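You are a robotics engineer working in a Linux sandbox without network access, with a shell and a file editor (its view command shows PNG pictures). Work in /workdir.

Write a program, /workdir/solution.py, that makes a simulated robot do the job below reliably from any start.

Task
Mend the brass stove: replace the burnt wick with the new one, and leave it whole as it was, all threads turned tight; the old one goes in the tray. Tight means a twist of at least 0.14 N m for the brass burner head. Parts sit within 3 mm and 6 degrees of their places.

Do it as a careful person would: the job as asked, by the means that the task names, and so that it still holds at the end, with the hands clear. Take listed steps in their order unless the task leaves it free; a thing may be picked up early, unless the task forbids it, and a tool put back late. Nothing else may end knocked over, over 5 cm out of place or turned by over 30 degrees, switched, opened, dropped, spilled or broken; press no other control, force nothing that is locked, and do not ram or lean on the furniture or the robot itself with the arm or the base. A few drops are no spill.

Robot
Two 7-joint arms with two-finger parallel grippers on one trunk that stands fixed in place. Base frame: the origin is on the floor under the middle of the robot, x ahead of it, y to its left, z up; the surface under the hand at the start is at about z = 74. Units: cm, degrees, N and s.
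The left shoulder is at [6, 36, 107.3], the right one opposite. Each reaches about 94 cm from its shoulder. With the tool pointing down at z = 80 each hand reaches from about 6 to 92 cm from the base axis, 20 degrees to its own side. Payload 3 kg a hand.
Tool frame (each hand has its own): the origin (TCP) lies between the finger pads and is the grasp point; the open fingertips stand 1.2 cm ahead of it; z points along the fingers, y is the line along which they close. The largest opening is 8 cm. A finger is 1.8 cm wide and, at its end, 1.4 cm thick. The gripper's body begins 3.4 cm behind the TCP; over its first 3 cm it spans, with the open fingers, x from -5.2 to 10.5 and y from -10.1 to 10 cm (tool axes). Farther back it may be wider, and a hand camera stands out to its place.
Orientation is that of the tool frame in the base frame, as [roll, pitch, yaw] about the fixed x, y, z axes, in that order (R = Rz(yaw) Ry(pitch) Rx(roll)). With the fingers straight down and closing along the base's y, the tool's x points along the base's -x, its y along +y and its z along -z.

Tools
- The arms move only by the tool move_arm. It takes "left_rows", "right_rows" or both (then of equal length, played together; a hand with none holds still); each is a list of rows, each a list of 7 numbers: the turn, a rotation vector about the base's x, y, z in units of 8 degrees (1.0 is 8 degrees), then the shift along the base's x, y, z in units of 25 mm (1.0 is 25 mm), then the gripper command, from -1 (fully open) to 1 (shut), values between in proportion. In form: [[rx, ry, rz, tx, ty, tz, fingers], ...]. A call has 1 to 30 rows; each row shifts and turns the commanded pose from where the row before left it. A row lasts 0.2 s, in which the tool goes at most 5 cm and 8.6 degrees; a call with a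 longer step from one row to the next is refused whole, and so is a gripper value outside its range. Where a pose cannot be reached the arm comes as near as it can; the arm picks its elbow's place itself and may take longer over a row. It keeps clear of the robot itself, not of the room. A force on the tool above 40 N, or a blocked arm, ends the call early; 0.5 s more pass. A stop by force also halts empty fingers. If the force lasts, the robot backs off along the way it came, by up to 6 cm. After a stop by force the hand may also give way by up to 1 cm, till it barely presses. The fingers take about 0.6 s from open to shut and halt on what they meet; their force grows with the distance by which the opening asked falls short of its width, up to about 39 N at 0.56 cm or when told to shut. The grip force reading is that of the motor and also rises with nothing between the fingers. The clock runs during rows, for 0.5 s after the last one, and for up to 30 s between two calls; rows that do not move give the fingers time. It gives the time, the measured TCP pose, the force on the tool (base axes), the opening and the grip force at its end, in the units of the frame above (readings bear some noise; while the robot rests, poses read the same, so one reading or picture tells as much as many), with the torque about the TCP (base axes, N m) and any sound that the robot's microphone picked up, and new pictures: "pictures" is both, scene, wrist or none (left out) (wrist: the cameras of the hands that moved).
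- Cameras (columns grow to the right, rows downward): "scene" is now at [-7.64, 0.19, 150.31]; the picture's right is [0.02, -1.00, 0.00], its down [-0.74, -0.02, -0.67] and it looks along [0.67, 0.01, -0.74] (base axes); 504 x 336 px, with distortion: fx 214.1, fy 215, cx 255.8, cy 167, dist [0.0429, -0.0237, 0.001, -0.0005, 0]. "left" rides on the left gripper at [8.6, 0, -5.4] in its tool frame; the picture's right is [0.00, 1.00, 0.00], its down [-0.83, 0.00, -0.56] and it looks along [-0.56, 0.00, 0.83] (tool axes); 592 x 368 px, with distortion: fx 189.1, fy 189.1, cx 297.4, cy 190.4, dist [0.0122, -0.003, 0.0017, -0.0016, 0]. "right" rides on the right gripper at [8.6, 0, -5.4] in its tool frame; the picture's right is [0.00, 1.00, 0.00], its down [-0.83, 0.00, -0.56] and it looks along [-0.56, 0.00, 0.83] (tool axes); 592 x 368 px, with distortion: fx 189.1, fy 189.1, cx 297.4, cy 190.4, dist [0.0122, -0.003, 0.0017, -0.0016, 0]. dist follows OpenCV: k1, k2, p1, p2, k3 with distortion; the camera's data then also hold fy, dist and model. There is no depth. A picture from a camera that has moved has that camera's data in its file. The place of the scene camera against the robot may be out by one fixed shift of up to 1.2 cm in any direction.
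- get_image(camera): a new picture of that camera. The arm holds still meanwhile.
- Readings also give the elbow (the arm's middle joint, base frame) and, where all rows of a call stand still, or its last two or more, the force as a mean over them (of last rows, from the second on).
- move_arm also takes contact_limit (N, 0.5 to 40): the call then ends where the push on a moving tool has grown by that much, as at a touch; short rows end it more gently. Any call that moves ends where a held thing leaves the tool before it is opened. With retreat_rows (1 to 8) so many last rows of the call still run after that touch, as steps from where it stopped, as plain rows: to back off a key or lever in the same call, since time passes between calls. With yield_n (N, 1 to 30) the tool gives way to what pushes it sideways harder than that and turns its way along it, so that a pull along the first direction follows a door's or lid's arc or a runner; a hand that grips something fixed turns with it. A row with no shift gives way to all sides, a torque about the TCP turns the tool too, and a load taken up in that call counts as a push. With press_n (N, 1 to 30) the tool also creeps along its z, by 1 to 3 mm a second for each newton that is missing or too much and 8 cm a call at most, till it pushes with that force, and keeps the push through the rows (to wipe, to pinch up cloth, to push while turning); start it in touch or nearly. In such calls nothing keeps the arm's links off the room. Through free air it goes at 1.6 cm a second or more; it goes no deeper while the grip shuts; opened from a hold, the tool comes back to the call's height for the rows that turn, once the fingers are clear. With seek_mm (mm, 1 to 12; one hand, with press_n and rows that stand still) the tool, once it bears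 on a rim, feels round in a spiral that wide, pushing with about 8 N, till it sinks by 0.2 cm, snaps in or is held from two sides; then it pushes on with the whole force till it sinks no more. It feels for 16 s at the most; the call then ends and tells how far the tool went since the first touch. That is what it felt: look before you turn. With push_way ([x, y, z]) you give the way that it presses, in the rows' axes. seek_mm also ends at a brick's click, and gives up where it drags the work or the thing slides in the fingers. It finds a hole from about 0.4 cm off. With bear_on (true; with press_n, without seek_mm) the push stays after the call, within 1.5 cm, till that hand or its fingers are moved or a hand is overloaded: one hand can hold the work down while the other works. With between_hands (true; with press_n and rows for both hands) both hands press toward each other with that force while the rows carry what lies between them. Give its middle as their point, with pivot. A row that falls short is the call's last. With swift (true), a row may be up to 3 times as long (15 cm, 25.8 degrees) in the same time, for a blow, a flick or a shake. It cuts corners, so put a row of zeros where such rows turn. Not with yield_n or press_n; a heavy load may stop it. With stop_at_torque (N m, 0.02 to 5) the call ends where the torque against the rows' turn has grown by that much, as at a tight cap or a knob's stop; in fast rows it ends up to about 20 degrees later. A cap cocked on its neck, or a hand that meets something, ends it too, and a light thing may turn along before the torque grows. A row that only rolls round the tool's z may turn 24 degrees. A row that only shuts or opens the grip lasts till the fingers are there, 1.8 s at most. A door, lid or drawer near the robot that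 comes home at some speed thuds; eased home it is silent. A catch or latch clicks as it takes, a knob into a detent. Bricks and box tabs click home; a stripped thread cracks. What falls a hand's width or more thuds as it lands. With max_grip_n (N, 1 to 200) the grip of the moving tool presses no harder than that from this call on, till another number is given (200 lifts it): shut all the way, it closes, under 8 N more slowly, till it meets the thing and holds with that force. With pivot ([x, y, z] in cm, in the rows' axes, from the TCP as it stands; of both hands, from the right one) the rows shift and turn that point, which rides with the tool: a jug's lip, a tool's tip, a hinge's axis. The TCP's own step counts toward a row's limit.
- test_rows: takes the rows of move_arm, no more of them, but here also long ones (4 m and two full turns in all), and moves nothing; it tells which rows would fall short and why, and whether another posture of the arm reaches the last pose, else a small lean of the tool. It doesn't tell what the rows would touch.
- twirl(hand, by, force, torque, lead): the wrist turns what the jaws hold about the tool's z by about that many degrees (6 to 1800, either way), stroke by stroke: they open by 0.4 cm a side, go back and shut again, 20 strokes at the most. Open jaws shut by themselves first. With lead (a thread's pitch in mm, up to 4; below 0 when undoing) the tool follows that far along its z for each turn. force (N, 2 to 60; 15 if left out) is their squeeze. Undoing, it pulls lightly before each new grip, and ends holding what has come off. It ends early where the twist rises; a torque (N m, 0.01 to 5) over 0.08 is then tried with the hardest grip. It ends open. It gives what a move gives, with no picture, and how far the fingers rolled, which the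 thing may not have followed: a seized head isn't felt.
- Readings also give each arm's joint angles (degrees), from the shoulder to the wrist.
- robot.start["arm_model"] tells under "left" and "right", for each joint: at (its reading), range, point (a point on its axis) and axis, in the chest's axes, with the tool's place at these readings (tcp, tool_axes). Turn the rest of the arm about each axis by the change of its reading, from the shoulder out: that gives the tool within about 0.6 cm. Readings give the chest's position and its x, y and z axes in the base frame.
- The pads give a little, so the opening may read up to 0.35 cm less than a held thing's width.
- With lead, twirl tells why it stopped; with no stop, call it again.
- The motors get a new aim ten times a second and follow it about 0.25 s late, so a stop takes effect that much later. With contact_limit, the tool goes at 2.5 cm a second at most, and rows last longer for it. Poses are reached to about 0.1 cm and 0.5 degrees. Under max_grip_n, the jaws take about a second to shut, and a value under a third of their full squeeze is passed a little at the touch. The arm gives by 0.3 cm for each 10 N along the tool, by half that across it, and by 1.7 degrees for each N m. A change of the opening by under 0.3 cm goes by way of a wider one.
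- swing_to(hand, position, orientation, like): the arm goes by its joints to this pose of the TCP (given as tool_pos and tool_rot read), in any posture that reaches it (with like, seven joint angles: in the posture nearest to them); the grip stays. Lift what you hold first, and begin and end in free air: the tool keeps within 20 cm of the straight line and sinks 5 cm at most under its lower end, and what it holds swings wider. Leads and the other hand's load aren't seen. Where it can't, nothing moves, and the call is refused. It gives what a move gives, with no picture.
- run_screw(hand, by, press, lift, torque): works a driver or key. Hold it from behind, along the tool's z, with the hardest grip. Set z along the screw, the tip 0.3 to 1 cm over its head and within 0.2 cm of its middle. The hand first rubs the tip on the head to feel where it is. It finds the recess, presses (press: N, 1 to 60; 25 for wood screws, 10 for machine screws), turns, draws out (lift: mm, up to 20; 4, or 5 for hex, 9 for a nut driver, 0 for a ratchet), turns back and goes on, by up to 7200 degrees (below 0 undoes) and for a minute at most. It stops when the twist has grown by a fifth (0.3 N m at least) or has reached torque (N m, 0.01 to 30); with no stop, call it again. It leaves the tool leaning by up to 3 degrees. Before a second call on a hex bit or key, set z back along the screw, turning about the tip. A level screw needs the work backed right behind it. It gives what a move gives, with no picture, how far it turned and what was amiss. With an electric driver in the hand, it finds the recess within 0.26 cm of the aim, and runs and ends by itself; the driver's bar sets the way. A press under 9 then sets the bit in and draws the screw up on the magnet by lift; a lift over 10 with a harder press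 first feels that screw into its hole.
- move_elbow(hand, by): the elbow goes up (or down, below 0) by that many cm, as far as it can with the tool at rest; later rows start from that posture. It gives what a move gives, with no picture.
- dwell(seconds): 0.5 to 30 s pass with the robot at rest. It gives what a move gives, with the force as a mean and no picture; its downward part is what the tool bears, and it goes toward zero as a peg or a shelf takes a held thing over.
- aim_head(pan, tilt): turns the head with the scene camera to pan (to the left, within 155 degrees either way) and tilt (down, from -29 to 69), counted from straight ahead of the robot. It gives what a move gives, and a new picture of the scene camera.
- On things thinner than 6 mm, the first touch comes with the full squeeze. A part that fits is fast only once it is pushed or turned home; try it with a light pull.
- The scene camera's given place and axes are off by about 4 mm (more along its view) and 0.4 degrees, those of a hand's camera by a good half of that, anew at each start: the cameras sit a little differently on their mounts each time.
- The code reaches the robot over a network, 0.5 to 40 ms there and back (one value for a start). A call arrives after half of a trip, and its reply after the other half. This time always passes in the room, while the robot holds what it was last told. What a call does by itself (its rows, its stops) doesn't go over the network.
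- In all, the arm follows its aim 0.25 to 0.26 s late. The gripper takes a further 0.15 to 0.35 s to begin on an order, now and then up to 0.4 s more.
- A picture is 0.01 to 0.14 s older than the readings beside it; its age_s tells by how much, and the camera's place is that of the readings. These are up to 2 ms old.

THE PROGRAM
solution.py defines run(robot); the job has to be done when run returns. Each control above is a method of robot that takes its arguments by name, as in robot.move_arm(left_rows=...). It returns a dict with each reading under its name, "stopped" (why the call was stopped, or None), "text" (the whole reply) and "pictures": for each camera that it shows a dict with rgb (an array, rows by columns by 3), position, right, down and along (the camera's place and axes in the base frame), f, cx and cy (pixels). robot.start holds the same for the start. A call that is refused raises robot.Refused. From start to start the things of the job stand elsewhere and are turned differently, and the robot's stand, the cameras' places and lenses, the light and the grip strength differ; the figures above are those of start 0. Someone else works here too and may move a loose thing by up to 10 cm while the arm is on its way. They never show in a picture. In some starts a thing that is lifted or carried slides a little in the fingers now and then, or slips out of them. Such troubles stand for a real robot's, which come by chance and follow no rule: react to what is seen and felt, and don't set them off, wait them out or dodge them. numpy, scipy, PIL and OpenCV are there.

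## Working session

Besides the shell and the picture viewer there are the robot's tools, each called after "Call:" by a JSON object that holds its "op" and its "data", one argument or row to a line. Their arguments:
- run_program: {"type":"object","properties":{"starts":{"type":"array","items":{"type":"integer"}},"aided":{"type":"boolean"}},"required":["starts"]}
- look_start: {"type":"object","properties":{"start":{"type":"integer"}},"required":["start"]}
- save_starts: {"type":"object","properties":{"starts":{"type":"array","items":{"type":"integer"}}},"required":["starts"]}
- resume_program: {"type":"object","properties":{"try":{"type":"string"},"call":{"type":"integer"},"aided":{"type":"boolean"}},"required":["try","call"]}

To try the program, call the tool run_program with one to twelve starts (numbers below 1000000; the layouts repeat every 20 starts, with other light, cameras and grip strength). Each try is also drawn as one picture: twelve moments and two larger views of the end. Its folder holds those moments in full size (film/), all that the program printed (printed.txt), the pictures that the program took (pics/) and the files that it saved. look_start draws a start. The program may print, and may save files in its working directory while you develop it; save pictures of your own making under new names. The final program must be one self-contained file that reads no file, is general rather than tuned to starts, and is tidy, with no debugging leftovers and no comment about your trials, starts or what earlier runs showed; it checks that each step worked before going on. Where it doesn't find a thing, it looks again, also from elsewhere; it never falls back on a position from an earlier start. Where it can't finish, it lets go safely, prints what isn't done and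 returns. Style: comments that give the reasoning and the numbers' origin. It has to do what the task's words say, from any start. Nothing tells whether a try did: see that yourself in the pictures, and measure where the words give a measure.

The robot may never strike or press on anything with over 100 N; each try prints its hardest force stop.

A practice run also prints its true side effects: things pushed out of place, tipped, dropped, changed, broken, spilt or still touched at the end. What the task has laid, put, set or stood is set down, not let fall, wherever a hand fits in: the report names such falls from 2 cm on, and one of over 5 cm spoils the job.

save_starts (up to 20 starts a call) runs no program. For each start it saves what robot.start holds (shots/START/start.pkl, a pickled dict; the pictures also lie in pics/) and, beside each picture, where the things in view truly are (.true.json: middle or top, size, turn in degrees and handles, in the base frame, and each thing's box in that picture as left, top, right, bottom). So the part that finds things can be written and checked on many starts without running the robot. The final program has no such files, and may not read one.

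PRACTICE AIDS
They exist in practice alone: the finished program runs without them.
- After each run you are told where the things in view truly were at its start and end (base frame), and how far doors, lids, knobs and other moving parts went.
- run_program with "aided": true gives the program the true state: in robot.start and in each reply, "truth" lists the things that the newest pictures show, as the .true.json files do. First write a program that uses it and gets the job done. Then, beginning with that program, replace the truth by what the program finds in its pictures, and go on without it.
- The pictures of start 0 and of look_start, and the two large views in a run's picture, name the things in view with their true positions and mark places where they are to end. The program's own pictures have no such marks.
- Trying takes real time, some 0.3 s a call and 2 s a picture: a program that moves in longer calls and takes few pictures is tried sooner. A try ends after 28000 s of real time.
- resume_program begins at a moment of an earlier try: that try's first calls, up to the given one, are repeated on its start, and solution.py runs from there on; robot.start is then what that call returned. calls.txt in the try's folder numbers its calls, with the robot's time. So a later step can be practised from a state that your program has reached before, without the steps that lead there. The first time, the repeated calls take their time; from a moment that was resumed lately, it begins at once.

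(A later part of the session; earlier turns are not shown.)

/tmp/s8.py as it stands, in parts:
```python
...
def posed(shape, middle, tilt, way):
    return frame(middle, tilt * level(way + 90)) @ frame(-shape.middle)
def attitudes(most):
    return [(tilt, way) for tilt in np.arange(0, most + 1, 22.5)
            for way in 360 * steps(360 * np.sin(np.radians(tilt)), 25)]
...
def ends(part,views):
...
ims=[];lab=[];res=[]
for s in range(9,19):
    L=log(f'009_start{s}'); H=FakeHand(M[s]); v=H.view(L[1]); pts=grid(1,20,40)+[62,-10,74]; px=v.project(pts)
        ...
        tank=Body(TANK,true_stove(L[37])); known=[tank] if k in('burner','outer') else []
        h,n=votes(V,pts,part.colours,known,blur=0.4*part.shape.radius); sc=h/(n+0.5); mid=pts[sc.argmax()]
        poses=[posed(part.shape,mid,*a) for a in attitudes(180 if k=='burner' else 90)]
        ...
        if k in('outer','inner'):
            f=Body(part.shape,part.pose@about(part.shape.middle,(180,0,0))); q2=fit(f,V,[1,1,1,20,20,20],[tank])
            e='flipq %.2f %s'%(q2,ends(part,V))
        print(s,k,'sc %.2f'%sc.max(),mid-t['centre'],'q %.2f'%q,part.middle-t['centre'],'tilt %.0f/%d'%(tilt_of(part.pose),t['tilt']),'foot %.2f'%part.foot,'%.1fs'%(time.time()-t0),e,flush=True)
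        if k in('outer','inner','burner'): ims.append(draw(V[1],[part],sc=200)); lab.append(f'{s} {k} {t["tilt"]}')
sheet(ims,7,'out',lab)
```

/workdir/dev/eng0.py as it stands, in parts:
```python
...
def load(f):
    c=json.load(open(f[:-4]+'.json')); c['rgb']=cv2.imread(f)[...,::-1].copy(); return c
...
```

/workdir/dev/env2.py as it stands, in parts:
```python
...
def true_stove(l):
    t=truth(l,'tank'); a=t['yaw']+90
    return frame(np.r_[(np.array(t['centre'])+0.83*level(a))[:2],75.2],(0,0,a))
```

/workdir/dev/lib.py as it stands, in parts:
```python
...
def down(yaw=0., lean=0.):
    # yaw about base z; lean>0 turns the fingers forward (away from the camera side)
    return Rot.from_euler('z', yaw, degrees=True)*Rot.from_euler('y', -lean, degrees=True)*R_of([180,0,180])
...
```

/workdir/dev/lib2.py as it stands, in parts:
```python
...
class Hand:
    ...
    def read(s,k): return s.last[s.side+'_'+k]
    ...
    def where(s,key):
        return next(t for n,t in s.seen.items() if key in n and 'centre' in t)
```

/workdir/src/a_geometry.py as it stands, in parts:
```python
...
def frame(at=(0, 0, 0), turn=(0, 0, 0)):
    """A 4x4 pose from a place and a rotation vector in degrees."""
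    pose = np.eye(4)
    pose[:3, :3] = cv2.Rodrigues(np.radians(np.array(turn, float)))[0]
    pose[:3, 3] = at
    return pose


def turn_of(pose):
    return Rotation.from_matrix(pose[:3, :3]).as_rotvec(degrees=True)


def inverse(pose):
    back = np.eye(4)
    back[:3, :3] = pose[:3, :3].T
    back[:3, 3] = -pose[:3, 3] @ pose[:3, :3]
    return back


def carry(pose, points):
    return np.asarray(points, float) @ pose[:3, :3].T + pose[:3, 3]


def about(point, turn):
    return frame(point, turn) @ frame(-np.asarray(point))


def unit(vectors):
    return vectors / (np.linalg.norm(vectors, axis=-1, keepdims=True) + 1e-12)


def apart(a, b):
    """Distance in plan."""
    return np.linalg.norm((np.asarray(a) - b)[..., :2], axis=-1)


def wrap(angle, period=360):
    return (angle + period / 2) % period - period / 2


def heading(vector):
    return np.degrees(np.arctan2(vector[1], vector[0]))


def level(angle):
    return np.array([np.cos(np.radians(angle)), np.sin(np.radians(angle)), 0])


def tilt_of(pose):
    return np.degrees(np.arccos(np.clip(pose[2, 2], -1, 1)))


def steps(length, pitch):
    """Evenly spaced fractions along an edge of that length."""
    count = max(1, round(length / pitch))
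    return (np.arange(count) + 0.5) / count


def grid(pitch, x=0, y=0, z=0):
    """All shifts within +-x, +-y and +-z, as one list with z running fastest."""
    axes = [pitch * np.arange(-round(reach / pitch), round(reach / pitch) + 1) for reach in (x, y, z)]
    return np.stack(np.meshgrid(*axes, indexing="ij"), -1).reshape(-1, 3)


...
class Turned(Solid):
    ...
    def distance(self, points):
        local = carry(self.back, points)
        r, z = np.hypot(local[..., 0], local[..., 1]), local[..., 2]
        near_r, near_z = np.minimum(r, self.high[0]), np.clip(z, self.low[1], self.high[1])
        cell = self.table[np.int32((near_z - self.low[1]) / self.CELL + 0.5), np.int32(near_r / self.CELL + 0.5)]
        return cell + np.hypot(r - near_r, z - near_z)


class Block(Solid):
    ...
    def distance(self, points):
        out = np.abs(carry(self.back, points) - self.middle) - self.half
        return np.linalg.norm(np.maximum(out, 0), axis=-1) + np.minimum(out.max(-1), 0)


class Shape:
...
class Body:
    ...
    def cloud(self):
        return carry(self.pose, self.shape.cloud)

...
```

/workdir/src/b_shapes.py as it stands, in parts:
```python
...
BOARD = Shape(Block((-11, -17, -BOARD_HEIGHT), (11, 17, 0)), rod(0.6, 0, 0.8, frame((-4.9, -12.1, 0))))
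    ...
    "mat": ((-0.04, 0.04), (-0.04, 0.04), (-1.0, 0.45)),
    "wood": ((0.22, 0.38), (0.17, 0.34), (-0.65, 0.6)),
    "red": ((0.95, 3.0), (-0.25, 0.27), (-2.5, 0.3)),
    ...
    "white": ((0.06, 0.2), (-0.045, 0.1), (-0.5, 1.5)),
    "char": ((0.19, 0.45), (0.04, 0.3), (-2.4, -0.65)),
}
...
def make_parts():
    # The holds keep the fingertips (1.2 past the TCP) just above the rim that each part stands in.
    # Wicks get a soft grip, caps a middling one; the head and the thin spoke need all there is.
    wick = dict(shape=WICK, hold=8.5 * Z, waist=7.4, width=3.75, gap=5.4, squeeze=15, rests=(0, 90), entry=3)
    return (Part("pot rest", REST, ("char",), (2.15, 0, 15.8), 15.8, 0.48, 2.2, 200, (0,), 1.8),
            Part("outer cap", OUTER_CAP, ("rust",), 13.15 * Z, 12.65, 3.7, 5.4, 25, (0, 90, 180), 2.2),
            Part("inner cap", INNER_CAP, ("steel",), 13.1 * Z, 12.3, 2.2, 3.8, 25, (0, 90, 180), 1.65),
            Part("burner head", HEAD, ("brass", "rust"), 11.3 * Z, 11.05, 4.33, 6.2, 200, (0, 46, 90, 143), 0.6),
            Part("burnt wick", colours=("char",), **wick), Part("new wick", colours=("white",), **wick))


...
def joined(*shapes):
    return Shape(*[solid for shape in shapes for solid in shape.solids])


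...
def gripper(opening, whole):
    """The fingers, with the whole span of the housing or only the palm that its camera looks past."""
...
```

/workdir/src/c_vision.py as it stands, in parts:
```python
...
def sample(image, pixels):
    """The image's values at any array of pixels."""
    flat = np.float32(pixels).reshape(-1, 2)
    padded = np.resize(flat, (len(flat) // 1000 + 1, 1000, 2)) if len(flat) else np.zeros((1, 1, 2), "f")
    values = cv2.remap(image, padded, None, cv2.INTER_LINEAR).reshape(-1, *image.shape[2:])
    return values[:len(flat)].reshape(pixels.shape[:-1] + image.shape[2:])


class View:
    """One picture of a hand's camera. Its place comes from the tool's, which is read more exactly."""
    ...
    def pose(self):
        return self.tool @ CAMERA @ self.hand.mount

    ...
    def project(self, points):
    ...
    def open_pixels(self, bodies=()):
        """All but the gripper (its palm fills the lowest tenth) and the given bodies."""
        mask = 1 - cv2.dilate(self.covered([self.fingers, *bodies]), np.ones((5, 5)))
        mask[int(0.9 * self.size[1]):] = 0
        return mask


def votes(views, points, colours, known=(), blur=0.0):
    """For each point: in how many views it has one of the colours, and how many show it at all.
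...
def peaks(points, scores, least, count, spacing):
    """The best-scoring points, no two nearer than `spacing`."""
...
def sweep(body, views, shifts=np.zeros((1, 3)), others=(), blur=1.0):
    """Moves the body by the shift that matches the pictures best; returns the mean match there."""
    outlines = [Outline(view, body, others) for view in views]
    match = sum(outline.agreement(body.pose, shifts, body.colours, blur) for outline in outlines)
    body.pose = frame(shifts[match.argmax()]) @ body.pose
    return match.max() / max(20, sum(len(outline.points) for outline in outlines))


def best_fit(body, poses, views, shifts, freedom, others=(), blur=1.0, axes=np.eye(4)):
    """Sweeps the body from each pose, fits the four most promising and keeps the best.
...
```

View /workdir/view/out.png

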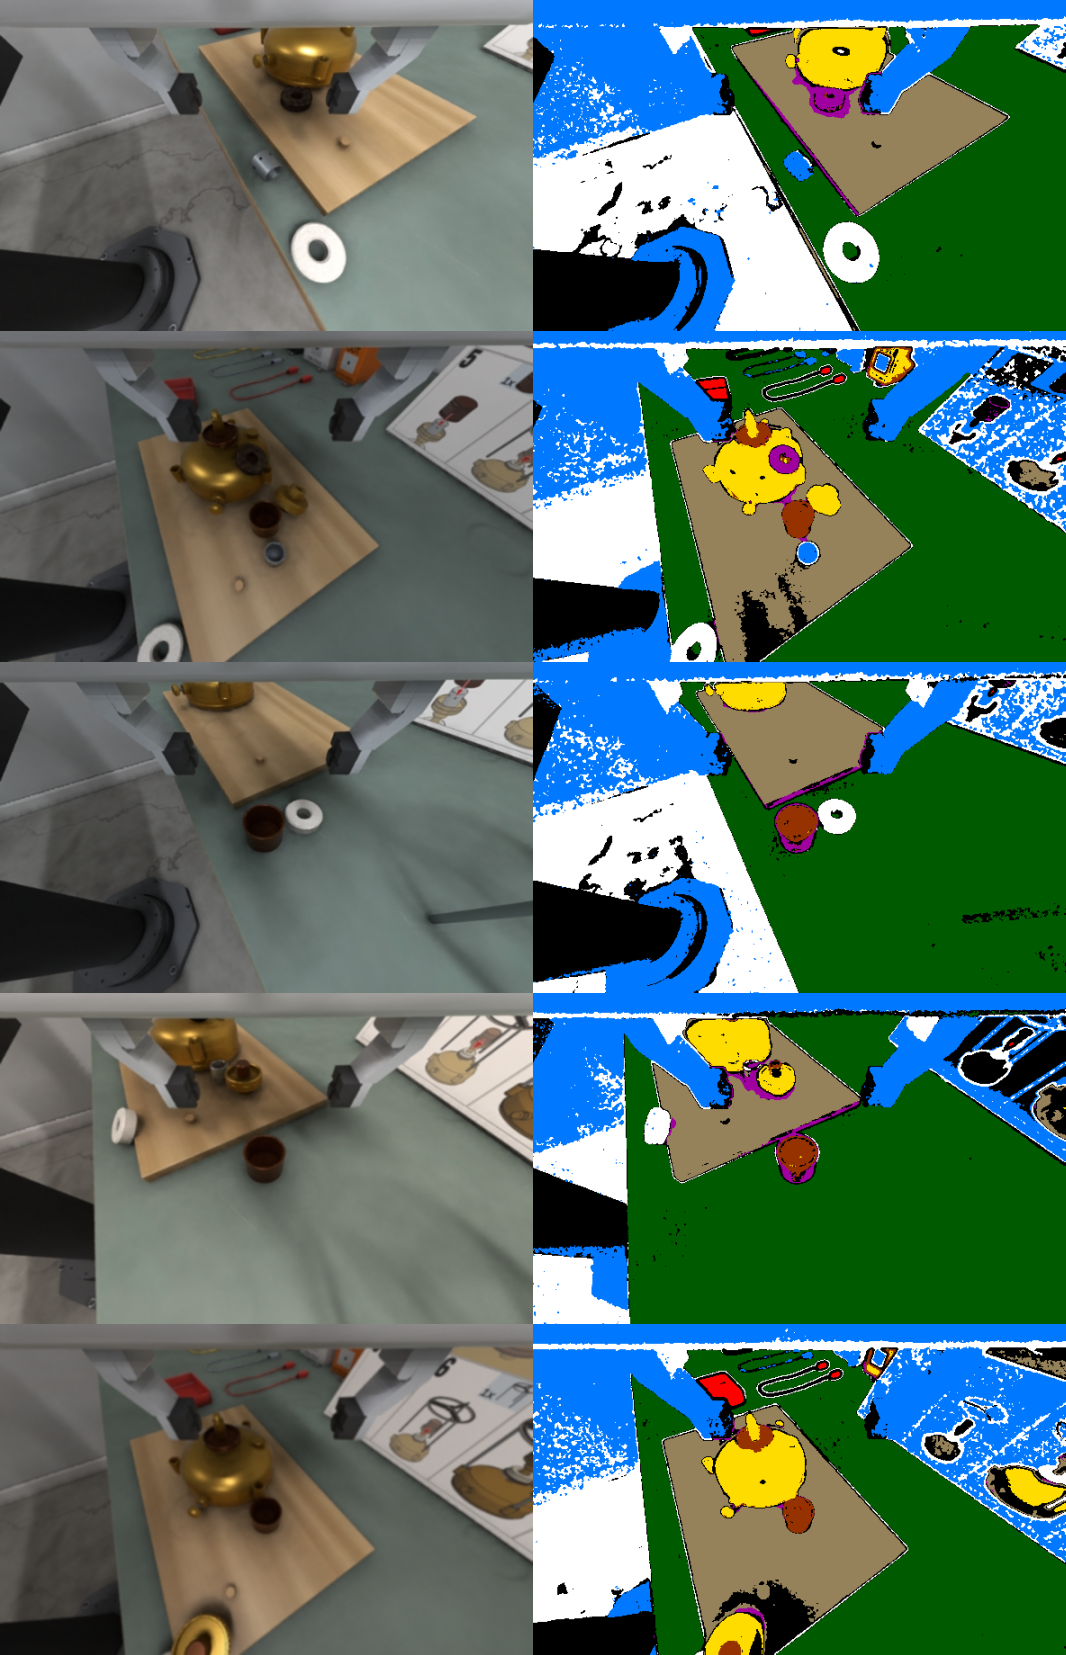

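```bash
cd /workdir; python3 - <<'E'
p='/workdir/src/b_shapes.py'; s=open(p).read()
s=s.replace('"wood": ((0.22, 0.38), (0.17, 0.34), (-0.65, 0.6))','"wood": ((0.18, 0.42), (0.12, 0.45), (-0.8, 0.7))')
s=s.replace('"char": ((0.19, 0.45), (0.04, 0.3), (-2.4, -0.65))','"char": ((0.19, 0.45), (0.03, 0.235), (-2.6, -0.6))')
s=s.replace('OUTER_CAP, ("rust",)','OUTER_CAP, ("rust", "char")')
open(p,'w').write(s)
s=open('/tmp/s8.py').read()
a=s.index("        h,n=votes("); b=s.index("        e=''")
s=s[:a]+'''        h,n=votes(V,pts,part.colours,known,blur=0.6*part.shape.radius); sc=h/(n+0.5); mid=pts[sc.argmax()]
        board=Body(BOARD,frame((-1,-2,0))@true_stove(L[1]))
        poses=[posed(part.shape,mid,*a) for a in attitudes(180 if k=='burner' else 90)]
        qf=best_fit(part,poses,V,grid(0.25,0.75,0.75,1.25),[1,1,1,20,20,20],[tank],blur=1.5); free=part.pose
        ground=75.2 if board.distance(np.r_[mid[:2],74.8][None])[0]<0 else 74.0
        poses=[posed(part.shape,mid,tl,w) for tl in part.rests for w in 360*steps(360*np.sin(np.radians(tl)),15)]
        poses=[frame((0,0,ground-Body(part.shape,p).foot))@p for p in poses]
        q=best_fit(part,poses,V,grid(0.15,1.2,1.2),[1,1,0,0,0,20],[tank]); qr=q
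        if qf>q+0.1: part.pose=free
'''+s[b:]
s=s.replace("""f=Body(part.shape,part.pose@about(part.shape.middle,(180,0,0))); q2=fit(f,V,[1,1,1,20,20,20],[tank])
            e='flipq %.2f %s'%(q2,ends(part,V))""","e=ends(part,V)")
s=s.replace("'q %.2f'%q","'free %.2f rest %.2f'%(qf,qr)").replace("range(9,19)","eval(sys.argv[1])").replace("'out',lab","'out'+sys.argv[2],lab")
open('/tmp/s8.py','w').write(s)
E
export OMP_NUM_THREADS=1 OPENBLAS_NUM_THREADS=1; python3 /tmp/s8.py "range(9,13)" a > /tmp/a.txt & python3 /tmp/s8.py "range(13,19)" b > /tmp/b.txt; wait; cat /tmp/a.txt /tmp/b.txt
```

```text
9 inner sc 0.46 [-0.5  -0.25  0.75] free 1.25 rest 1.25 [-0.02 -0.06  0.02] tilt 90/90 foot 74.00 7.8s [[], ['0.32:-0.71/0.31', '0.37:-0.66/0.26']]
9 burnt sc 0.60 [0.   0.25 0.  ] free 1.76 rest 1.77 [0.   0.06 0.  ] tilt 0/0 foot 75.20 19.1s 
9 new wick sc 0.53 [ 0.    0.   -0.25] free 2.04 rest 2.04 [ 0.03 -0.05  0.  ] tilt 0/0 foot 74.00 13.0s 
10 inner sc 0.37 [0. 0. 1.] free 1.33 rest 1.32 [ 0.05  0.05 -0.02] tilt 0/0 foot 75.20 14.9s [[], ['0.83:0.18/0.03', '0.83:-0.24/0.02', '0.82:-0.00/0.00']]
10 burner sc 0.61 [-0.    0.25  0.  ] free 1.30 rest 1.29 [-0.05  0.06  0.  ] tilt 0/0 foot 75.20 27.5s 
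10 burnt sc 0.50 [ 0.    0.25 -0.25] free 1.33 rest 1.32 [-0.01 -0.    0.  ] tilt 0/180 foot 75.20 6.6s 
10 new wick sc 0.45 [ 0.   -0.5  -0.25] free 1.64 rest 0.89 [0.   0.   0.02] tilt 1/0 foot 75.19 7.6s 
11 inner sc 0.35 [0.   0.   0.75] free 1.02 rest 1.06 [0.02 0.01 0.02] tilt 90/90 foot 74.00 6.4s [['0.48:-1.21/0.18'], ['0.49:-0.65/0.07']]
11 burner sc 0.55 [ 0.    0.   -0.25] free 1.36 rest 1.32 [-0.   -0.02  0.1 ] tilt 46/46 foot 74.00 20.7s 
11 burnt sc 0.44 [ 0.    0.   -0.25] free 1.62 rest 1.29 [ 0.03 -0.04 -0.02] tilt 18/18 foot 80.29 8.3s 
11 new wick sc 0.56 [ 0.    0.   -0.25] free 1.91 rest 1.93 [0.03 0.02 0.  ] tilt 0/0 foot 75.20 14.3s 
12 outer sc 0.51 [0.25 0.25 0.  ] free 1.56 rest 1.54 [0.06 0.   0.05] tilt 0/180 foot 75.20 22.8s [[], ['0.90:-2.56/0.16', '0.89:-2.20/0.18', '0.89:-2.34/0.26']]
12 inner sc 0.29 [0.   0.   0.75] free 1.23 rest 1.16 [ 0.    0.08 -0.02] tilt 0/180 foot 75.20 15.4s [[], ['0.90:-1.06/0.20', '0.90:-0.85/0.12', '0.90:-1.00/0.20']]
12 burner sc 0.64 [-0.5   0.    0.25] free 1.29 rest 1.28 [ 0.01 -0.08  0.06] tilt 143/143 foot 75.20 57.3s 
12 burnt sc 0.39 [ 0.    0.   -0.25] free 1.32 rest 0.56 [ 0.06  0.01 -0.05] tilt 25/155 foot 79.37 9.7s 
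12 new wick sc 0.55 [0. 0. 0.] free 1.97 rest 1.99 [0.03 0.02 0.  ] tilt 0/0 foot 74.00 6.7s 
13 outer sc 0.38 [0.25 0.25 0.5 ] free 1.65 rest 1.64 [0.11 0.1  0.04] tilt 0/180 foot 74.00 17.2s [[], ['0.83:-2.82/0.19', '0.82:-2.39/0.23', '0.82:-2.93/0.13']]
13 inner sc 0.34 [ 0.   -0.    0.75] free 1.14 rest 1.14 [0.01 0.07 0.02] tilt 90/90 foot 75.20 16.1s [[], ['0.44:-0.94/0.17']]
13 burner sc 0.31 [0.25 0.   0.5 ] free 1.37 rest 0.00 [0.07 0.02 0.11] tilt 0/0 foot 84.80 35.1s 
13 burnt sc 0.28 [ 0.   -0.25 -1.5 ] free 0.98 rest 0.00 [-0.25 -0.36 -0.69] tilt 38/0 foot 80.37 8.6s 
13 new wick sc 0.47 [ 0.   -0.25  0.25] free 1.83 rest 1.70 [ 0.03 -0.05  0.07] tilt 1/0 foot 74.03 7.9s 
14 outer sc 0.37 [0. 0. 1.] free 1.60 rest 1.64 [ 0.02 -0.    0.04] tilt 0/180 foot 74.00 8.6s [[], ['0.81:-2.72/0.26', '0.82:-2.20/0.21', '0.81:-2.79/0.17']]
14 inner sc 0.30 [0.   0.   0.75] free 1.26 rest 1.27 [-0.    0.   -0.02] tilt 0/180 foot 75.20 7.5s [[], ['0.91:-1.13/0.23', '0.91:-0.80/0.10', '0.91:-1.06/0.13']]
14 burner sc 0.62 [0. 0. 0.] free 1.38 rest 1.35 [0.03 0.03 0.  ] tilt 0/0 foot 75.20 19.4s 
14 burnt sc 0.39 [ 0.    0.25 -0.25] free 1.56 rest 0.00 [-0.02 -0.01 -0.03] tilt 51/50 foot 80.33 8.3s 
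14 new wick sc 0.52 [0. 0. 0.] free 2.11 rest 0.87 [0.03 0.03 0.06] tilt 44/43 foot 74.03 11.1s 
15 outer sc 0.48 [0. 0. 0.] free 1.47 rest 1.69 [-0.04 -0.04 -0.04] tilt 90/90 foot 75.20 26.3s [[], ['0.26:-0.85/0.06', '0.25:-0.81/0.04']]
15 burner sc 0.53 [ 0.    0.   -0.25] free 1.42 rest 1.34 [-0.04 -0.03  0.09] tilt 46/46 foot 75.20 51.9s 
15 burnt sc 0.36 [0. 0. 0.] free 1.53 rest 0.44 [ 0.01 -0.01  0.04] tilt 26/155 foot 79.35 17.6s 
15 new wick sc 0.53 [-0.25  0.    0.  ] free 1.96 rest 1.96 [-0.08 -0.    0.  ] tilt 0/0 foot 75.20 12.0s 
16 outer sc 0.54 [0.  0.5 0.5] free 1.72 rest 1.68 [0.03 0.03 0.05] tilt 0/180 foot 75.20 14.3s [[], ['0.91:-2.43/0.21', '0.90:-2.29/0.16', '0.91:-2.30/0.39']]
16 burner sc 0.57 [0. 0. 0.] free 1.17 rest 1.17 [-0.01  0.05  0.  ] tilt 0/0 foot 75.20 17.0s 
16 new wick sc 0.50 [-0.5  -0.25  0.25] free 1.67 rest 0.88 [0.03 0.03 0.01] tilt 1/0 foot 75.17 6.4s 
17 burnt sc 0.52 [ 0.    0.25 -0.25] free 1.72 rest 1.71 [0.05 0.04 0.  ] tilt 0/180 foot 75.20 7.7s 
17 new wick sc 0.54 [0. 0. 0.] free 1.96 rest 2.00 [-0.06  0.02  0.  ] tilt 0/0 foot 74.00 6.7s 
18 burnt sc 0.57 [ 0.    0.25 -0.25] free 1.65 rest 1.65 [0.03 0.03 0.  ] tilt 0/180 foot 75.20 6.8s 
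18 new wick sc 0.51 [0. 0. 0.] free 1.96 rest 1.96 [0.06 0.05 0.  ] tilt 0/0 foot 74.00 5.6s 
```

```bash
cd /workdir; cat > src/d_hand.py <<'E'
# ---------------------------------------------------------------- the hands

class Mishap(Exception):
    """A step went wrong in a way that looking again and retrying may mend."""


class Stuck(Exception):
    """The job cannot go on."""


DOWN = frame(turn=(0, 180, 0))
YAWS = (-80, 185)  # what the wrist's last joint gives over the table without the arm swinging round
LEANS = (-48, 26)  # past these the housing would meet the table before the fingertips do


def stance(at, yaw=0.0, lean=0.0):
    """A tool pose as six numbers: place, yaw, and the tilt from straight down about the yawed x, y.

    At yaw 0 the camera is on the robot's side; a positive lean lowers that side.
    """
    return np.array([*at, wrap(yaw - 50) + 50, 0, -lean], float)


def pose_of(stance_):
    return frame(stance_[:3], stance_[3] * Z) @ frame(turn=(*stance_[4:], 0)) @ DOWN


def stance_of(pose):
    _, _, z, w = Rotation.from_matrix((pose @ DOWN)[:3, :3]).as_quat()
    result = stance(pose[:3, 3], np.degrees(2 * np.arctan2(z, w)))
    result[4:] = turn_of(frame(turn=-result[3] * Z) @ pose @ DOWN)[:2]
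    return result


def above(stance_, height):
    return stance_ + [0, 0, height, 0, 0, 0]


class Hand:
    def __init__(self, robot, side, sign):
        self.robot, self.side, self.reply = robot, side, robot.start
        self.shoulder = np.array([6, 36 * sign, 107.3])
        self.home = stance((42, 46 * sign, 112))
        self.aim, self.gap = stance_of(self.pose), 8.0
        self.mount, self.mat_tint, self.calibrated = np.eye(4), None, False
        self.load = self.grasp = self.width = None  # the part held, its pose in the tool frame, the opening on it

    def reading(self, name):
        return np.array(self.reply[f"{self.side}_{name}"], float)

    @property
    def pose(self):
        pose = frame(self.reading("tool_pos"))
        pose[:3, :3] = Rotation.from_euler("xyz", self.reading("tool_rot"), degrees=True).as_matrix()
        return pose

    @property
    def opening(self):
        return float(self.reading("opening"))

    def sync(self):
        """Counts the next move from where the tool is, so that it makes up for the joints' friction."""
        self.aim = stance_of(self.pose)

    def bringing(self, pose):
        """The stance that puts the held part in that pose."""
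        return stance_of(pose @ inverse(self.grasp))

    def rows(self, path, pace, spin):
        stances = [self.aim]
        for goal in path:
            change = goal - stances[-1]
            count = int(max(np.linalg.norm(change[:3]) / pace, np.abs(change[3:]).sum() / spin) - 1e-6) + 1
            stances += list(np.linspace(stances[-1], goal, count + 1)[1:])
        return [[*map(float, np.r_[turn_of(pose_of(b) @ inverse(pose_of(a))) / 8, (b - a)[:3] / 2.5]),
                 float(np.clip(1 - self.gap / 4, -1, 1))] for a, b in zip(stances, stances[1:])]

    def reaches(self, goal):
        if not YAWS[0] <= goal[3] <= YAWS[1] or apart(goal, self.shoulder) > 90:
            return False
        return "every row is in reach" in self.robot.test_rows(**{f"{self.side}_rows": self.rows([goal], 30, 45)})["text"]

    def move(self, path=(), gap=None, pace=3.0, spin=8.0, look=False, **limits):
        """Runs through the stances, `pace` cm and `spin` degrees a row; False if a limit ended it."""
        self.gap = self.gap if gap is None else gap
        path = list(path) or [self.aim]
        rows = self.rows(path + path[-1:] * look, pace, spin)  # a still row lets the picture settle
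        while rows:
            part, rows = rows[:30], rows[30:]
            self.reply = self.robot.move_arm(**{f"{self.side}_rows": part}, **limits,
                                             pictures="wrist" if look and not rows else "none")
            stop = self.reply["stopped"] or ("out of reach" if "out of reach" in self.reply["text"] else "")
            if stop:
                break
        self.aim = stance_of(self.pose) if stop else path[-1].copy()
        if self.load:
            self.load.pose = self.pose @ self.grasp
            if "left the tool" in stop or self.opening < 0.6 * self.width:
                self.load.lose()
                self.load = None
                raise Mishap("it slipped out of the fingers")
        if stop and "asked" not in stop:
            raise Mishap(stop)
        return not stop

    def view(self):
        """The picture that came with the last move."""
        view = View(self.reply["pictures"][self.side], self)
        if self.mat_tint is None:
            # The first picture is taken from high up, where the mat fills most of the table.
            pixels = view.project(grid(1, 18, 45) + [64, -8, TABLE])
            self.mat_tint = np.median(sample(view.tint, pixels[sample(view.open_pixels(), pixels) > 0.9]), 0)
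        return view

    def look(self):
        self.move(look=True)
        return self.view()

    def close_on(self, part, width):
        """Shuts the fingers and works out how the part now lies between them."""
        self.move(gap=0, max_grip_n=part.squeeze)
        self.move()
        if abs(self.opening - width) > min(0.45, 0.6 * width):
            opening = self.opening
            self.move(gap=min(8, max(width, opening) + 1.7))
            raise Mishap(f"the fingers closed to {opening:.1f} cm where {width:.1f} was expected")
        self.load, self.width, self.grasp = part, self.opening, squared(part, self.pose)

    def let_go(self):
        self.load = None
        self.move(gap=min(8, self.opening + 1.7))
        self.sync()


def squared(part, tool):
    """The part's pose in the tool frame once the pads have centred it and turned it square to them.

    Its spin is counted so that its y lies along the tool's: all parts but the pot rest are round,
    and that is held by a spoke along its x.
    """
    local = inverse(tool) @ part.pose
    axis = local[:3, 2]
    if abs(axis[1]) > 0.7:  # held by its ends
        turn, centre = frame(turn=(-90 * np.sign(axis[1]), 0, 0)), part.shape.middle
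    else:
        turn, centre = frame(turn=(0, np.degrees(np.arctan2(axis[0], axis[2])), 0)), part.waist
    return frame(carry(local, centre) * [1, 0, 1]) @ turn @ frame(-centre)


E
cat > src/e_bench.py <<'E'
# ---------------------------------------------------------------- the bench

MARGIN = 2.0  # kept all round on the way; covers the arm's rounding of corners and a part's sliding
CELL = 0.5  # of the table's map


def disc(diameter):
    return cv2.getStructuringElement(cv2.MORPH_ELLIPSE, (round(diameter / CELL) | 1,) * 2)


def landing(part, grasp):
    """The lean that sets a part so held down as near to upright as it will lie: (cost, lean).

    A part let go within 20 degrees of a tilt that it rests at rocks over to that tilt.
    """
    leans = np.arange(LEANS[0], LEANS[1] + 1)
    x, _, z = grasp[:3, 2]
    tilts = np.degrees(np.arccos(np.clip(-x * np.sin(np.radians(leans)) - z * np.cos(np.radians(leans)), -1, 1)))
    off = np.abs(tilts[:, None] - part.rests)
    costs = (np.where(off < 20, part.rests, 200) + off).min(1) + 0.01 * np.abs(leans)
    return costs.min(), leans[costs.argmin()]


class Bench:
    """What is known of the table and its things, and the planning of moves among them."""

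    def __init__(self):
        self.mat = TABLE
        self.parts = make_parts()
        self.rest, self.outer, self.inner, self.head, self.burnt, self.fresh = self.parts
        self.fresh.seated = False
        self.tank = Body(TANK, None, ("brass", "rust"))
        self.board = Body(BOARD, None, ("wood",))
        self.tray = Body(TRAY, None, ("red",))
        self.cells = self.room = self.table = None
        self.clutter = np.zeros((0, 3))

    @property
    def axis(self):
        return self.tank.pose[:3, 3]

    def put_stove(self, pose):
        self.tank.pose = pose
        for part in self.parts:
            if part.seated:
                part.pose = pose

    def bodies(self, *but):
        return [body for body in (self.tank, self.tray, *self.parts) if body.pose is not None and body not in but]

    def around(self, place, *but):
        """The bodies near enough to hide something at that place."""
        return [body for body in self.bodies(*but) if apart(body.middle, place) < body.shape.radius + 12]

    def ground(self, points):
        """The height of the table, the board or the tray's floor under these points."""
        heights = np.full(len(points), self.mat)
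        for body, top in ((self.board, BOARD_HEIGHT), (self.tray, TRAY_FLOOR)):
            heights[body.distance(points * [1, 1, 0] + (self.mat + top / 2) * Z) < 0] = self.mat + top
        return heights

    def in_tray(self, part):
        return abs(self.ground(part.middle[None])[0] - self.mat - TRAY_FLOOR) < 0.01

    def off_stove(self, part):
        return apart(part.middle, self.axis) > 7.5 and not part.seated

    def in_place(self, part):
        """Whether it sits where it belongs, with a margin on the task's 3 mm and 6 degrees."""
        miss = part.middle - carry(self.tank.pose, part.shape.middle)
        return np.linalg.norm(miss) < 0.25 and tilt_of(part.pose) < 5

    # ------------------------------------------------------------ the map

    def chart(self, views):
        """Maps the board, the bare mat and the clutter behind the stove."""
        cells = grid(CELL, 40, 70) + [self.axis[0] + 10, self.axis[1] - 10, self.mat]
        self.cells = cells.reshape(161, 281, 3)
        self.find_box(self.board, views, self.mat + BOARD_HEIGHT, self.mat + BOARD_HEIGHT)
        # Where any one view sees the mat, nothing stands on it.
        bare = np.uint8(votes(views, cells, ("mat",))[0] > 0.5).reshape(161, 281)
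        bare = cv2.morphologyEx(cv2.morphologyEx(bare, cv2.MORPH_CLOSE, disc(1)), cv2.MORPH_OPEN, disc(2))
        self.room = CELL * cv2.distanceTransform(np.pad(bare, 1), cv2.DIST_L2, 5)[1:-1, 1:-1]
        # Anything broad behind the board, or not seen, is taken to be as tall as the leaflet there.
        behind = (cells[:, 0] > self.board.cloud[:, 0].max() + 1).reshape(bare.shape)
        clutter = cv2.morphologyEx((1 - bare) * behind, cv2.MORPH_OPEN, disc(5))
        rim = self.cells[clutter > cv2.erode(clutter, disc(1))][::2]
        self.clutter = (rim[:, None] + np.arange(1, 28, 2)[:, None] * Z).reshape(-1, 3)
        table = cv2.fillConvexPoly(0 * bare, cv2.convexHull(cv2.findNonZero(bare)), 1)
        self.table = cv2.erode(table * (1 - clutter), disc(2)) > 0

    def find_box(self, body, views, rim, height):
        """Places the board or the tray on the largest patch of its colour at its rim's height."""
        hits, seen = votes(views, self.cells.reshape(-1, 3) + (rim - self.mat) * Z, body.colours)
        mask = np.uint8(hits > np.maximum(0.5, 0.55 * seen)).reshape(self.cells.shape[:2])
        count, labels, stats, _ = cv2.connectedComponentsWithStats(cv2.morphologyEx(mask, cv2.MORPH_OPEN, disc(2)))
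        if count > 1:
            patch = self.cells[labels == 1 + stats[1:, cv2.CC_STAT_AREA].argmax()]
            middle, sides, angle = cv2.minAreaRect(np.float32(patch[:, :2]))
            if np.allclose(sorted(sides), np.ptp(body.shape.cloud, axis=0)[:2], rtol=0.25):
                body.pose = frame((*middle, height), wrap(angle + 90 * (sides[0] > sides[1]), 180) * Z)
                fit(body, views, [0.5, 0.5, 0, 0, 0, 3], [self.tank])
                return
        raise Mishap(f"no {body.colours[0]} thing of the right size is in view")

    def hiding_places(self):
        """Where a loose part's middle can be: just over the table, the board or the tank."""
        flat = self.cells[self.table]
        flat[:, 2] = self.ground(flat) + 1.1
        high = grid(CELL, 7, 7, 5) + self.axis + 9.5 * Z
        gap = self.tank.distance(high)
        return np.r_[flat[self.tank.distance(flat) > 0.5], high[(gap > 0.4) & ((gap < 1.5) | (apart(high, self.axis) < 2))]]

    # ------------------------------------------------------------ keeping clear

    def obstacles(self, *but):
        return np.concatenate([self.clutter, *[body.cloud for body in self.bodies(*but)]])

    def clearances(self, hand, stance_, opening, obstacles, loaded=True):
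        """How far the gripper and its load are from the surfaces, and from the things on them."""
        tool = pose_of(stance_)
        moving = [Body(gripper(round(opening, 1), True), tool)]
        if hand.load and loaded:
            moving.append(Body(hand.load.shape, tool @ hand.grasp))
        points = np.concatenate([body.cloud for body in moving])
        surface = points[:, 2].min() - self.mat
        if self.board.pose is not None:
            surface = min(surface, self.board.distance(points).min())
        return surface, min(body.distance(obstacles).min(initial=99) for body in moving)

    def lifted(self, hand, stance_, obstacles):
        """The stance raised until it is clear, and high enough to pass over a stray small part."""
        stance_ = stance_.copy()
        opening = max(hand.opening, hand.gap)
        while stance_[2] < self.mat + 45:
            surface, things = self.clearances(hand, stance_, opening, obstacles)
            lack = MARGIN - min(surface - 2, things)
            if lack <= 0:
                break
            stance_[2] += max(lack, 0.4)
        return stance_

    def route(self, hand, goals):
        """Straight up, across in plan no higher than needed (so a slip falls little), straight down."""
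        line = [hand.aim]
        for goal in goals:
            count = int(max(apart(goal, line[-1]) / 2.8, np.abs(goal - line[-1])[3:].sum() / 8)) + 1
            line += list(np.linspace(line[-1], goal, count + 1)[1:])
        obstacles = self.obstacles(hand.load)
        line = np.array([self.lifted(hand, stance_, obstacles) for stance_ in line])
        heights = np.max([line[:, 2], np.r_[line[1:, 2], 0], np.r_[0, line[:-1, 2]]], 0)
        line[:, 2] = np.minimum(np.maximum.accumulate(heights), np.maximum.accumulate(heights[::-1])[::-1])
        return [*line, goals[-1]]

    def can_lower(self, hand, goal, opening, obstacles, margin):
        """Whether the open gripper can come straight down to that stance, and the arm reaches it."""
        for height in (0, 1, 2.5, 4.5, 7, 10, 14):
            surface, things = self.clearances(hand, above(goal, height), opening, obstacles, loaded=False)
            if surface < 0.1 or things < margin:
                return False
        return hand.reaches(goal)

    # ------------------------------------------------------------ grips and places

    def grips(self, part):
        """Ways to take the part, as (cost, stance, width). The fingers always close level.

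        A lean at the grip and the opposite one at setting down turn a fallen part by up to 74 degrees.
        """
        axis, tilt = part.pose[:3, 2], tilt_of(part.pose)
        if part is self.rest:
            yaws = heading(part.pose[:3, 0]) + np.array([0, 120, 240])
        elif 12 < tilt < 168:
            yaws = heading(axis) + np.array([0, 180])
        else:
            yaws = np.arange(0, 360, 15)
        ways = []
        for yaw in yaws:
            square = np.degrees(np.arctan2(-axis @ level(yaw), axis[2]))  # the lean along the part's axis
            if LEANS[0] <= square <= LEANS[1]:
                hold = carry(part.pose, part.hold[2] * Z) + part.hold[0] * level(yaw)
                ways.append((0, stance(hold, yaw, square), part.width))
            if part is not self.rest:
                ways += [(15 + 3 * up + 0.05 * abs(lean), stance(carry(part.pose, part.waist) + up * Z, yaw, lean), part.width)
                         for lean in (0, 13, LEANS[1], -15, -30, LEANS[0]) for up in (0, 0.25, 0.5, 0.75, 1)]
        if part in (self.outer, self.inner) and abs(tilt - 90) < 12:  # by the ends, to get it out of a corner
            ways += [(40 + 3 * up + 0.05 * abs(lean), stance(part.middle + up * Z, yaw + 90, lean), np.ptp(part.shape.cloud[:, 2]))
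                     for yaw in yaws for lean in (0, LEANS[1], -30) for up in (0, 0.3, 0.6)]
        return [(cost + landing(part, squared(part, pose_of(goal)))[0] + 0.02 * abs(goal[3]), goal, width)
                for cost, goal, width in ways]

    def choose_grip(self, hand, part):
        """The best grip that is clear and in reach, as (stance, width); one that failed comes last."""
        ways = sorted(self.grips(part), key=lambda way: way[0] + 100 * sum(
            np.all(np.abs(way[1] - failed) < [1, 1, 1, 20, 10, 10]) for failed in part.failed_grips))
        if part.seated:  # the plain grip is made to fit there
            return next(((goal, width) for _, goal, width in ways if hand.reaches(goal)), None)
        obstacles = self.obstacles(part)
        for margin, play in ((0.6, 1.7), (0.1, 1.0)):
            for _, goal, width in ways:
                if self.can_lower(hand, goal, width + play, obstacles, margin):
                    return goal, width, width + play
        return None

    def resting(self, hand, spot, yaw):
        """The stance that lets the held part down on that spot."""
        goal = stance((0, 0, 0), yaw, landing(hand.load, hand.grasp)[1])
        part = Body(hand.load.shape, pose_of(goal) @ hand.grasp)
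        fingers = Body(gripper(round(hand.opening, 1), True), pose_of(goal))
        goal[:3] = spot - [*part.middle[:2], min(part.foot, fingers.foot - 0.15)]
        return goal

    def choose_spot(self, hand, near):
        """A place on the bare mat for the held part, as close to `near` as leaves room to work."""
        part = hand.load
        cost, lean = landing(part, hand.grasp)
        half = np.ptp(part.shape.cloud[:, 0]) / 2
        spots = self.cells[::4, ::4][self.room[::4, ::4] > half + 2.5]
        spots = spots[apart(spots, hand.shoulder) < 76]
        obstacles = self.obstacles(part)
        # One that is not yet upright must be taken again with the hand leaning, which needs more room.
        room = half + (5 if cost < 20 else 12)
        for spot in spots[np.argsort(apart(spots, near))]:
            if apart(obstacles, spot).min() > room:
                for yaw in (0, 90, 45, -45, 135) if lean else (np.clip(hand.aim[3], -45, 135), 0, 90):
                    if self.can_lower(hand, self.resting(hand, spot, yaw), hand.opening + 1.7, obstacles, 1):
                        return spot, yaw
        raise Stuck(f"there is no room to set the {part.name} down")


E
cat > src/f_job.py <<'E'
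# ---------------------------------------------------------------- finding things

# Camera stations as (yaw, lean, distance). Circling the stove shows how the camera sits on the hand.
ORBIT = ((0, 0, 19), (80, 0, 19), (160, 0, 19), (160, -30, 24), (80, -30, 19), (0, -30, 19), (0, 25, 24))
# Views from above as (x, y from the stove, yaw): the usual round, and a wider one to look again.
ROUNDS = (((0, 14, 0), (0, -8, 90), (0, -8, 170), (0, -36, 0)),
          ((5, -52, 40), (5, -30, 150), (8, -5, -40), (0, 28, 120), (5, 28, 0)))
FOUND = 0.95  # scores of best_fit: real parts reach 1 to 2, a shape on a bare surface under 0.6
LEVEL = [0.5, 0.5, 0, 0, 0, 5]  # the freedom of a thing that stands on a level surface


def lying(shape, middle, tilt, way):
    """The pose with the shape's middle at that point and its axis tilted towards that heading."""
    return frame(middle, tilt * level(way + 90)) @ frame(-shape.middle)


def settled(part, bench):
    """The part's pose tipped to the nearest tilt it rests at, with its foot on the surface."""
    tilt = min(part.rests, key=lambda rest: abs(rest - tilt_of(part.pose)))
    turn = (tilt - tilt_of(part.pose)) * level(heading(part.pose[:3, 2]) + 90)
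    body = Body(part.shape, about(part.middle, turn) @ part.pose)
    return frame((bench.ground(part.middle[None])[0] - body.foot) * Z) @ body.pose


def open_end_is_down(cap_, views):
    """A cap's outline is the same either way up, but its top is evenly lit and its hollow is not.

    The spread of ln(brightness) was under 0.07 over closed ends and 0.1 to 0.4 over open ones.
    """
    spots = grid(0.1, 2, 2)
    spots = spots[apart(spots, 0) < 0.34 * cap_.width]
    heights, evidence = cap_.shape.cloud[:, 2], 0
    for height, sign in ((heights.min(), -1), (heights.max(), 1)):
        end = carry(cap_.pose, spots + height * Z)
        for view in views:
            facing = sign * cap_.pose[:3, 2] @ unit(view.eye - end.mean(0))
            if facing > 0.2 and sample(view.open_pixels(), view.project(end)).min() > 0.5:
                spread = sample(view.tint, view.project(end))[:, 2].std()
                evidence += sign * facing * np.clip(0.095 - spread, -0.1, 0.1)
    return evidence >= 0


class Watch:
    """Moves the hands about the bench and keeps what is known of it up to date."""

    def __init__(self, robot):
        self.bench = Bench()
        self.right, self.left = Hand(robot, "right", -1), Hand(robot, "left", 1)
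        self.hand = self.left  # the one at work; the other waits at its home
        self.first_views = []

    def travel(self, *goals, gap=None, look=False):
        hand = self.hand
        hand.gap = hand.gap if gap is None else gap
        hand.move(self.bench.route(hand, goals), look=look)
        return hand.view() if look else None

    def use(self, hand):
        if hand is not self.hand:
            self.travel(self.hand.home)
            self.hand = hand
        if not hand.calibrated and self.bench.tank.pose is not None:
            self.calibrate()

    def view_of(self, target, yaw, lean, distance):
        """A picture with the camera aimed at the target, or from as near to there as the arm gets."""
        hand, goal = self.hand, stance((0, 0, 0), yaw, lean)
        goal[:3] = target - carry(pose_of(goal) @ CAMERA, distance * Z)
        hand.gap = 8
        for _ in range(12):
            goal = self.bench.lifted(hand, goal, self.bench.obstacles())
            if hand.reaches(goal):
                return self.travel(goal, look=True)
            goal[:2] += 3 * unit((np.array([45, hand.shoulder[1], 0]) - goal[:3]) * [1, 1, 0])[:2]
        return hand.look()

    def overview(self, stations):
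        self.use(self.right)
        return [self.view_of(self.bench.axis + [x, y, 0], yaw, -20, 34) for x, y, yaw in stations]

    # ------------------------------------------------------------ the stove

    def core(self, *but):
        """The tank with what sits on it without play."""
        bench = self.bench
        parts = [part for part in (bench.burnt, bench.fresh, bench.head) if part.seated and part not in but]
        return Body(joined(TANK, *[part.shape for part in parts]), bench.tank.pose), parts

    def find_stove(self):
        bench = self.bench
        self.use(self.right)
        shape = joined(TANK, *[part.shape for part in bench.parts if part.seated])
        foot = bench.mat + BOARD_HEIGHT
        places = grid(1, 30, 50) + [60, 0, foot + 4]
        for x, y, yaw in ((58, -8, 0), (50, -30, 0), (50, 15, 0), (55, -8, 90)):
            view = self.view_of(np.array([x, y, foot]), yaw, -10, 43)
            hits, _ = votes([view], places, ("brass",), blur=3)
            for place in peaks(places, hits, 0.25, 3, 10):
                stove = Body(shape, None)
                poses = [frame((*place[:2], foot), turn * Z) for turn in range(0, 360, 15)]
                if best_fit(stove, poses, [view], grid(0.4, 3.6, 3.6), LEVEL, blur=1.5) > 0.75:
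                    bench.put_stove(stove.pose)
                    return
        raise Stuck("the stove is nowhere to be seen")

    def calibrate(self):
        """Fits the camera's seat on the hand and the stove's place together, from all round."""
        bench, hand = self.bench, self.hand
        if hand.mat_tint is None:
            self.view_of(bench.axis, 0, -10, 43)
        views = [self.view_of(bench.axis + 12.5 * Z, *station) for station in ORBIT]
        # The pot rest's thin, dark lines make the best mark while it is on.
        mark = Body(REST, bench.tank.pose) if bench.rest.seated else self.core()[0]
        first = not self.right.calibrated
        sweep(mark, views, grid(0.25, 1, 1, 1.5 * first), blur=1.5)
        for _ in range(2):
            quality = fit(mark, views, [1, 1, first, 0, 0, 5], with_mount=True)
        if quality < 0.4:
            raise Mishap("the stove's outline does not fit its pictures")
        hand.calibrated = True
        bench.mat = mark.pose[2, 3] - BOARD_HEIGHT
        bench.put_stove(mark.pose)
        self.sight_stove(views, turns=(0, 120, 240))

    def sight_stove(self, views, turns=(0,), but=()):
        """Measures the stove again near where it was."""
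        bench = self.bench
        core, parts = self.core(*but)
        others = bench.around(bench.axis, bench.tank, *parts)
        poses = [core.pose @ frame(turn=turn * Z) for turn in turns]
        if best_fit(core, poses, views, grid(0.15, 0.9, 0.9), LEVEL, others) < 0.6:
            self.stove_lost = True
            raise Mishap("the stove is not where it was")
        # What matters most is the burner's axis, so its own edges have the last word.
        burner = Body(joined(Shape(STEM) if False else BURNER, *[part.shape for part in parts]), core.pose)
        fit(burner, views, [0.05, 0.05, 0, 0, 0, 0], others)
        bench.put_stove(burner.pose)
E
echo
```

```text
(no output)
```

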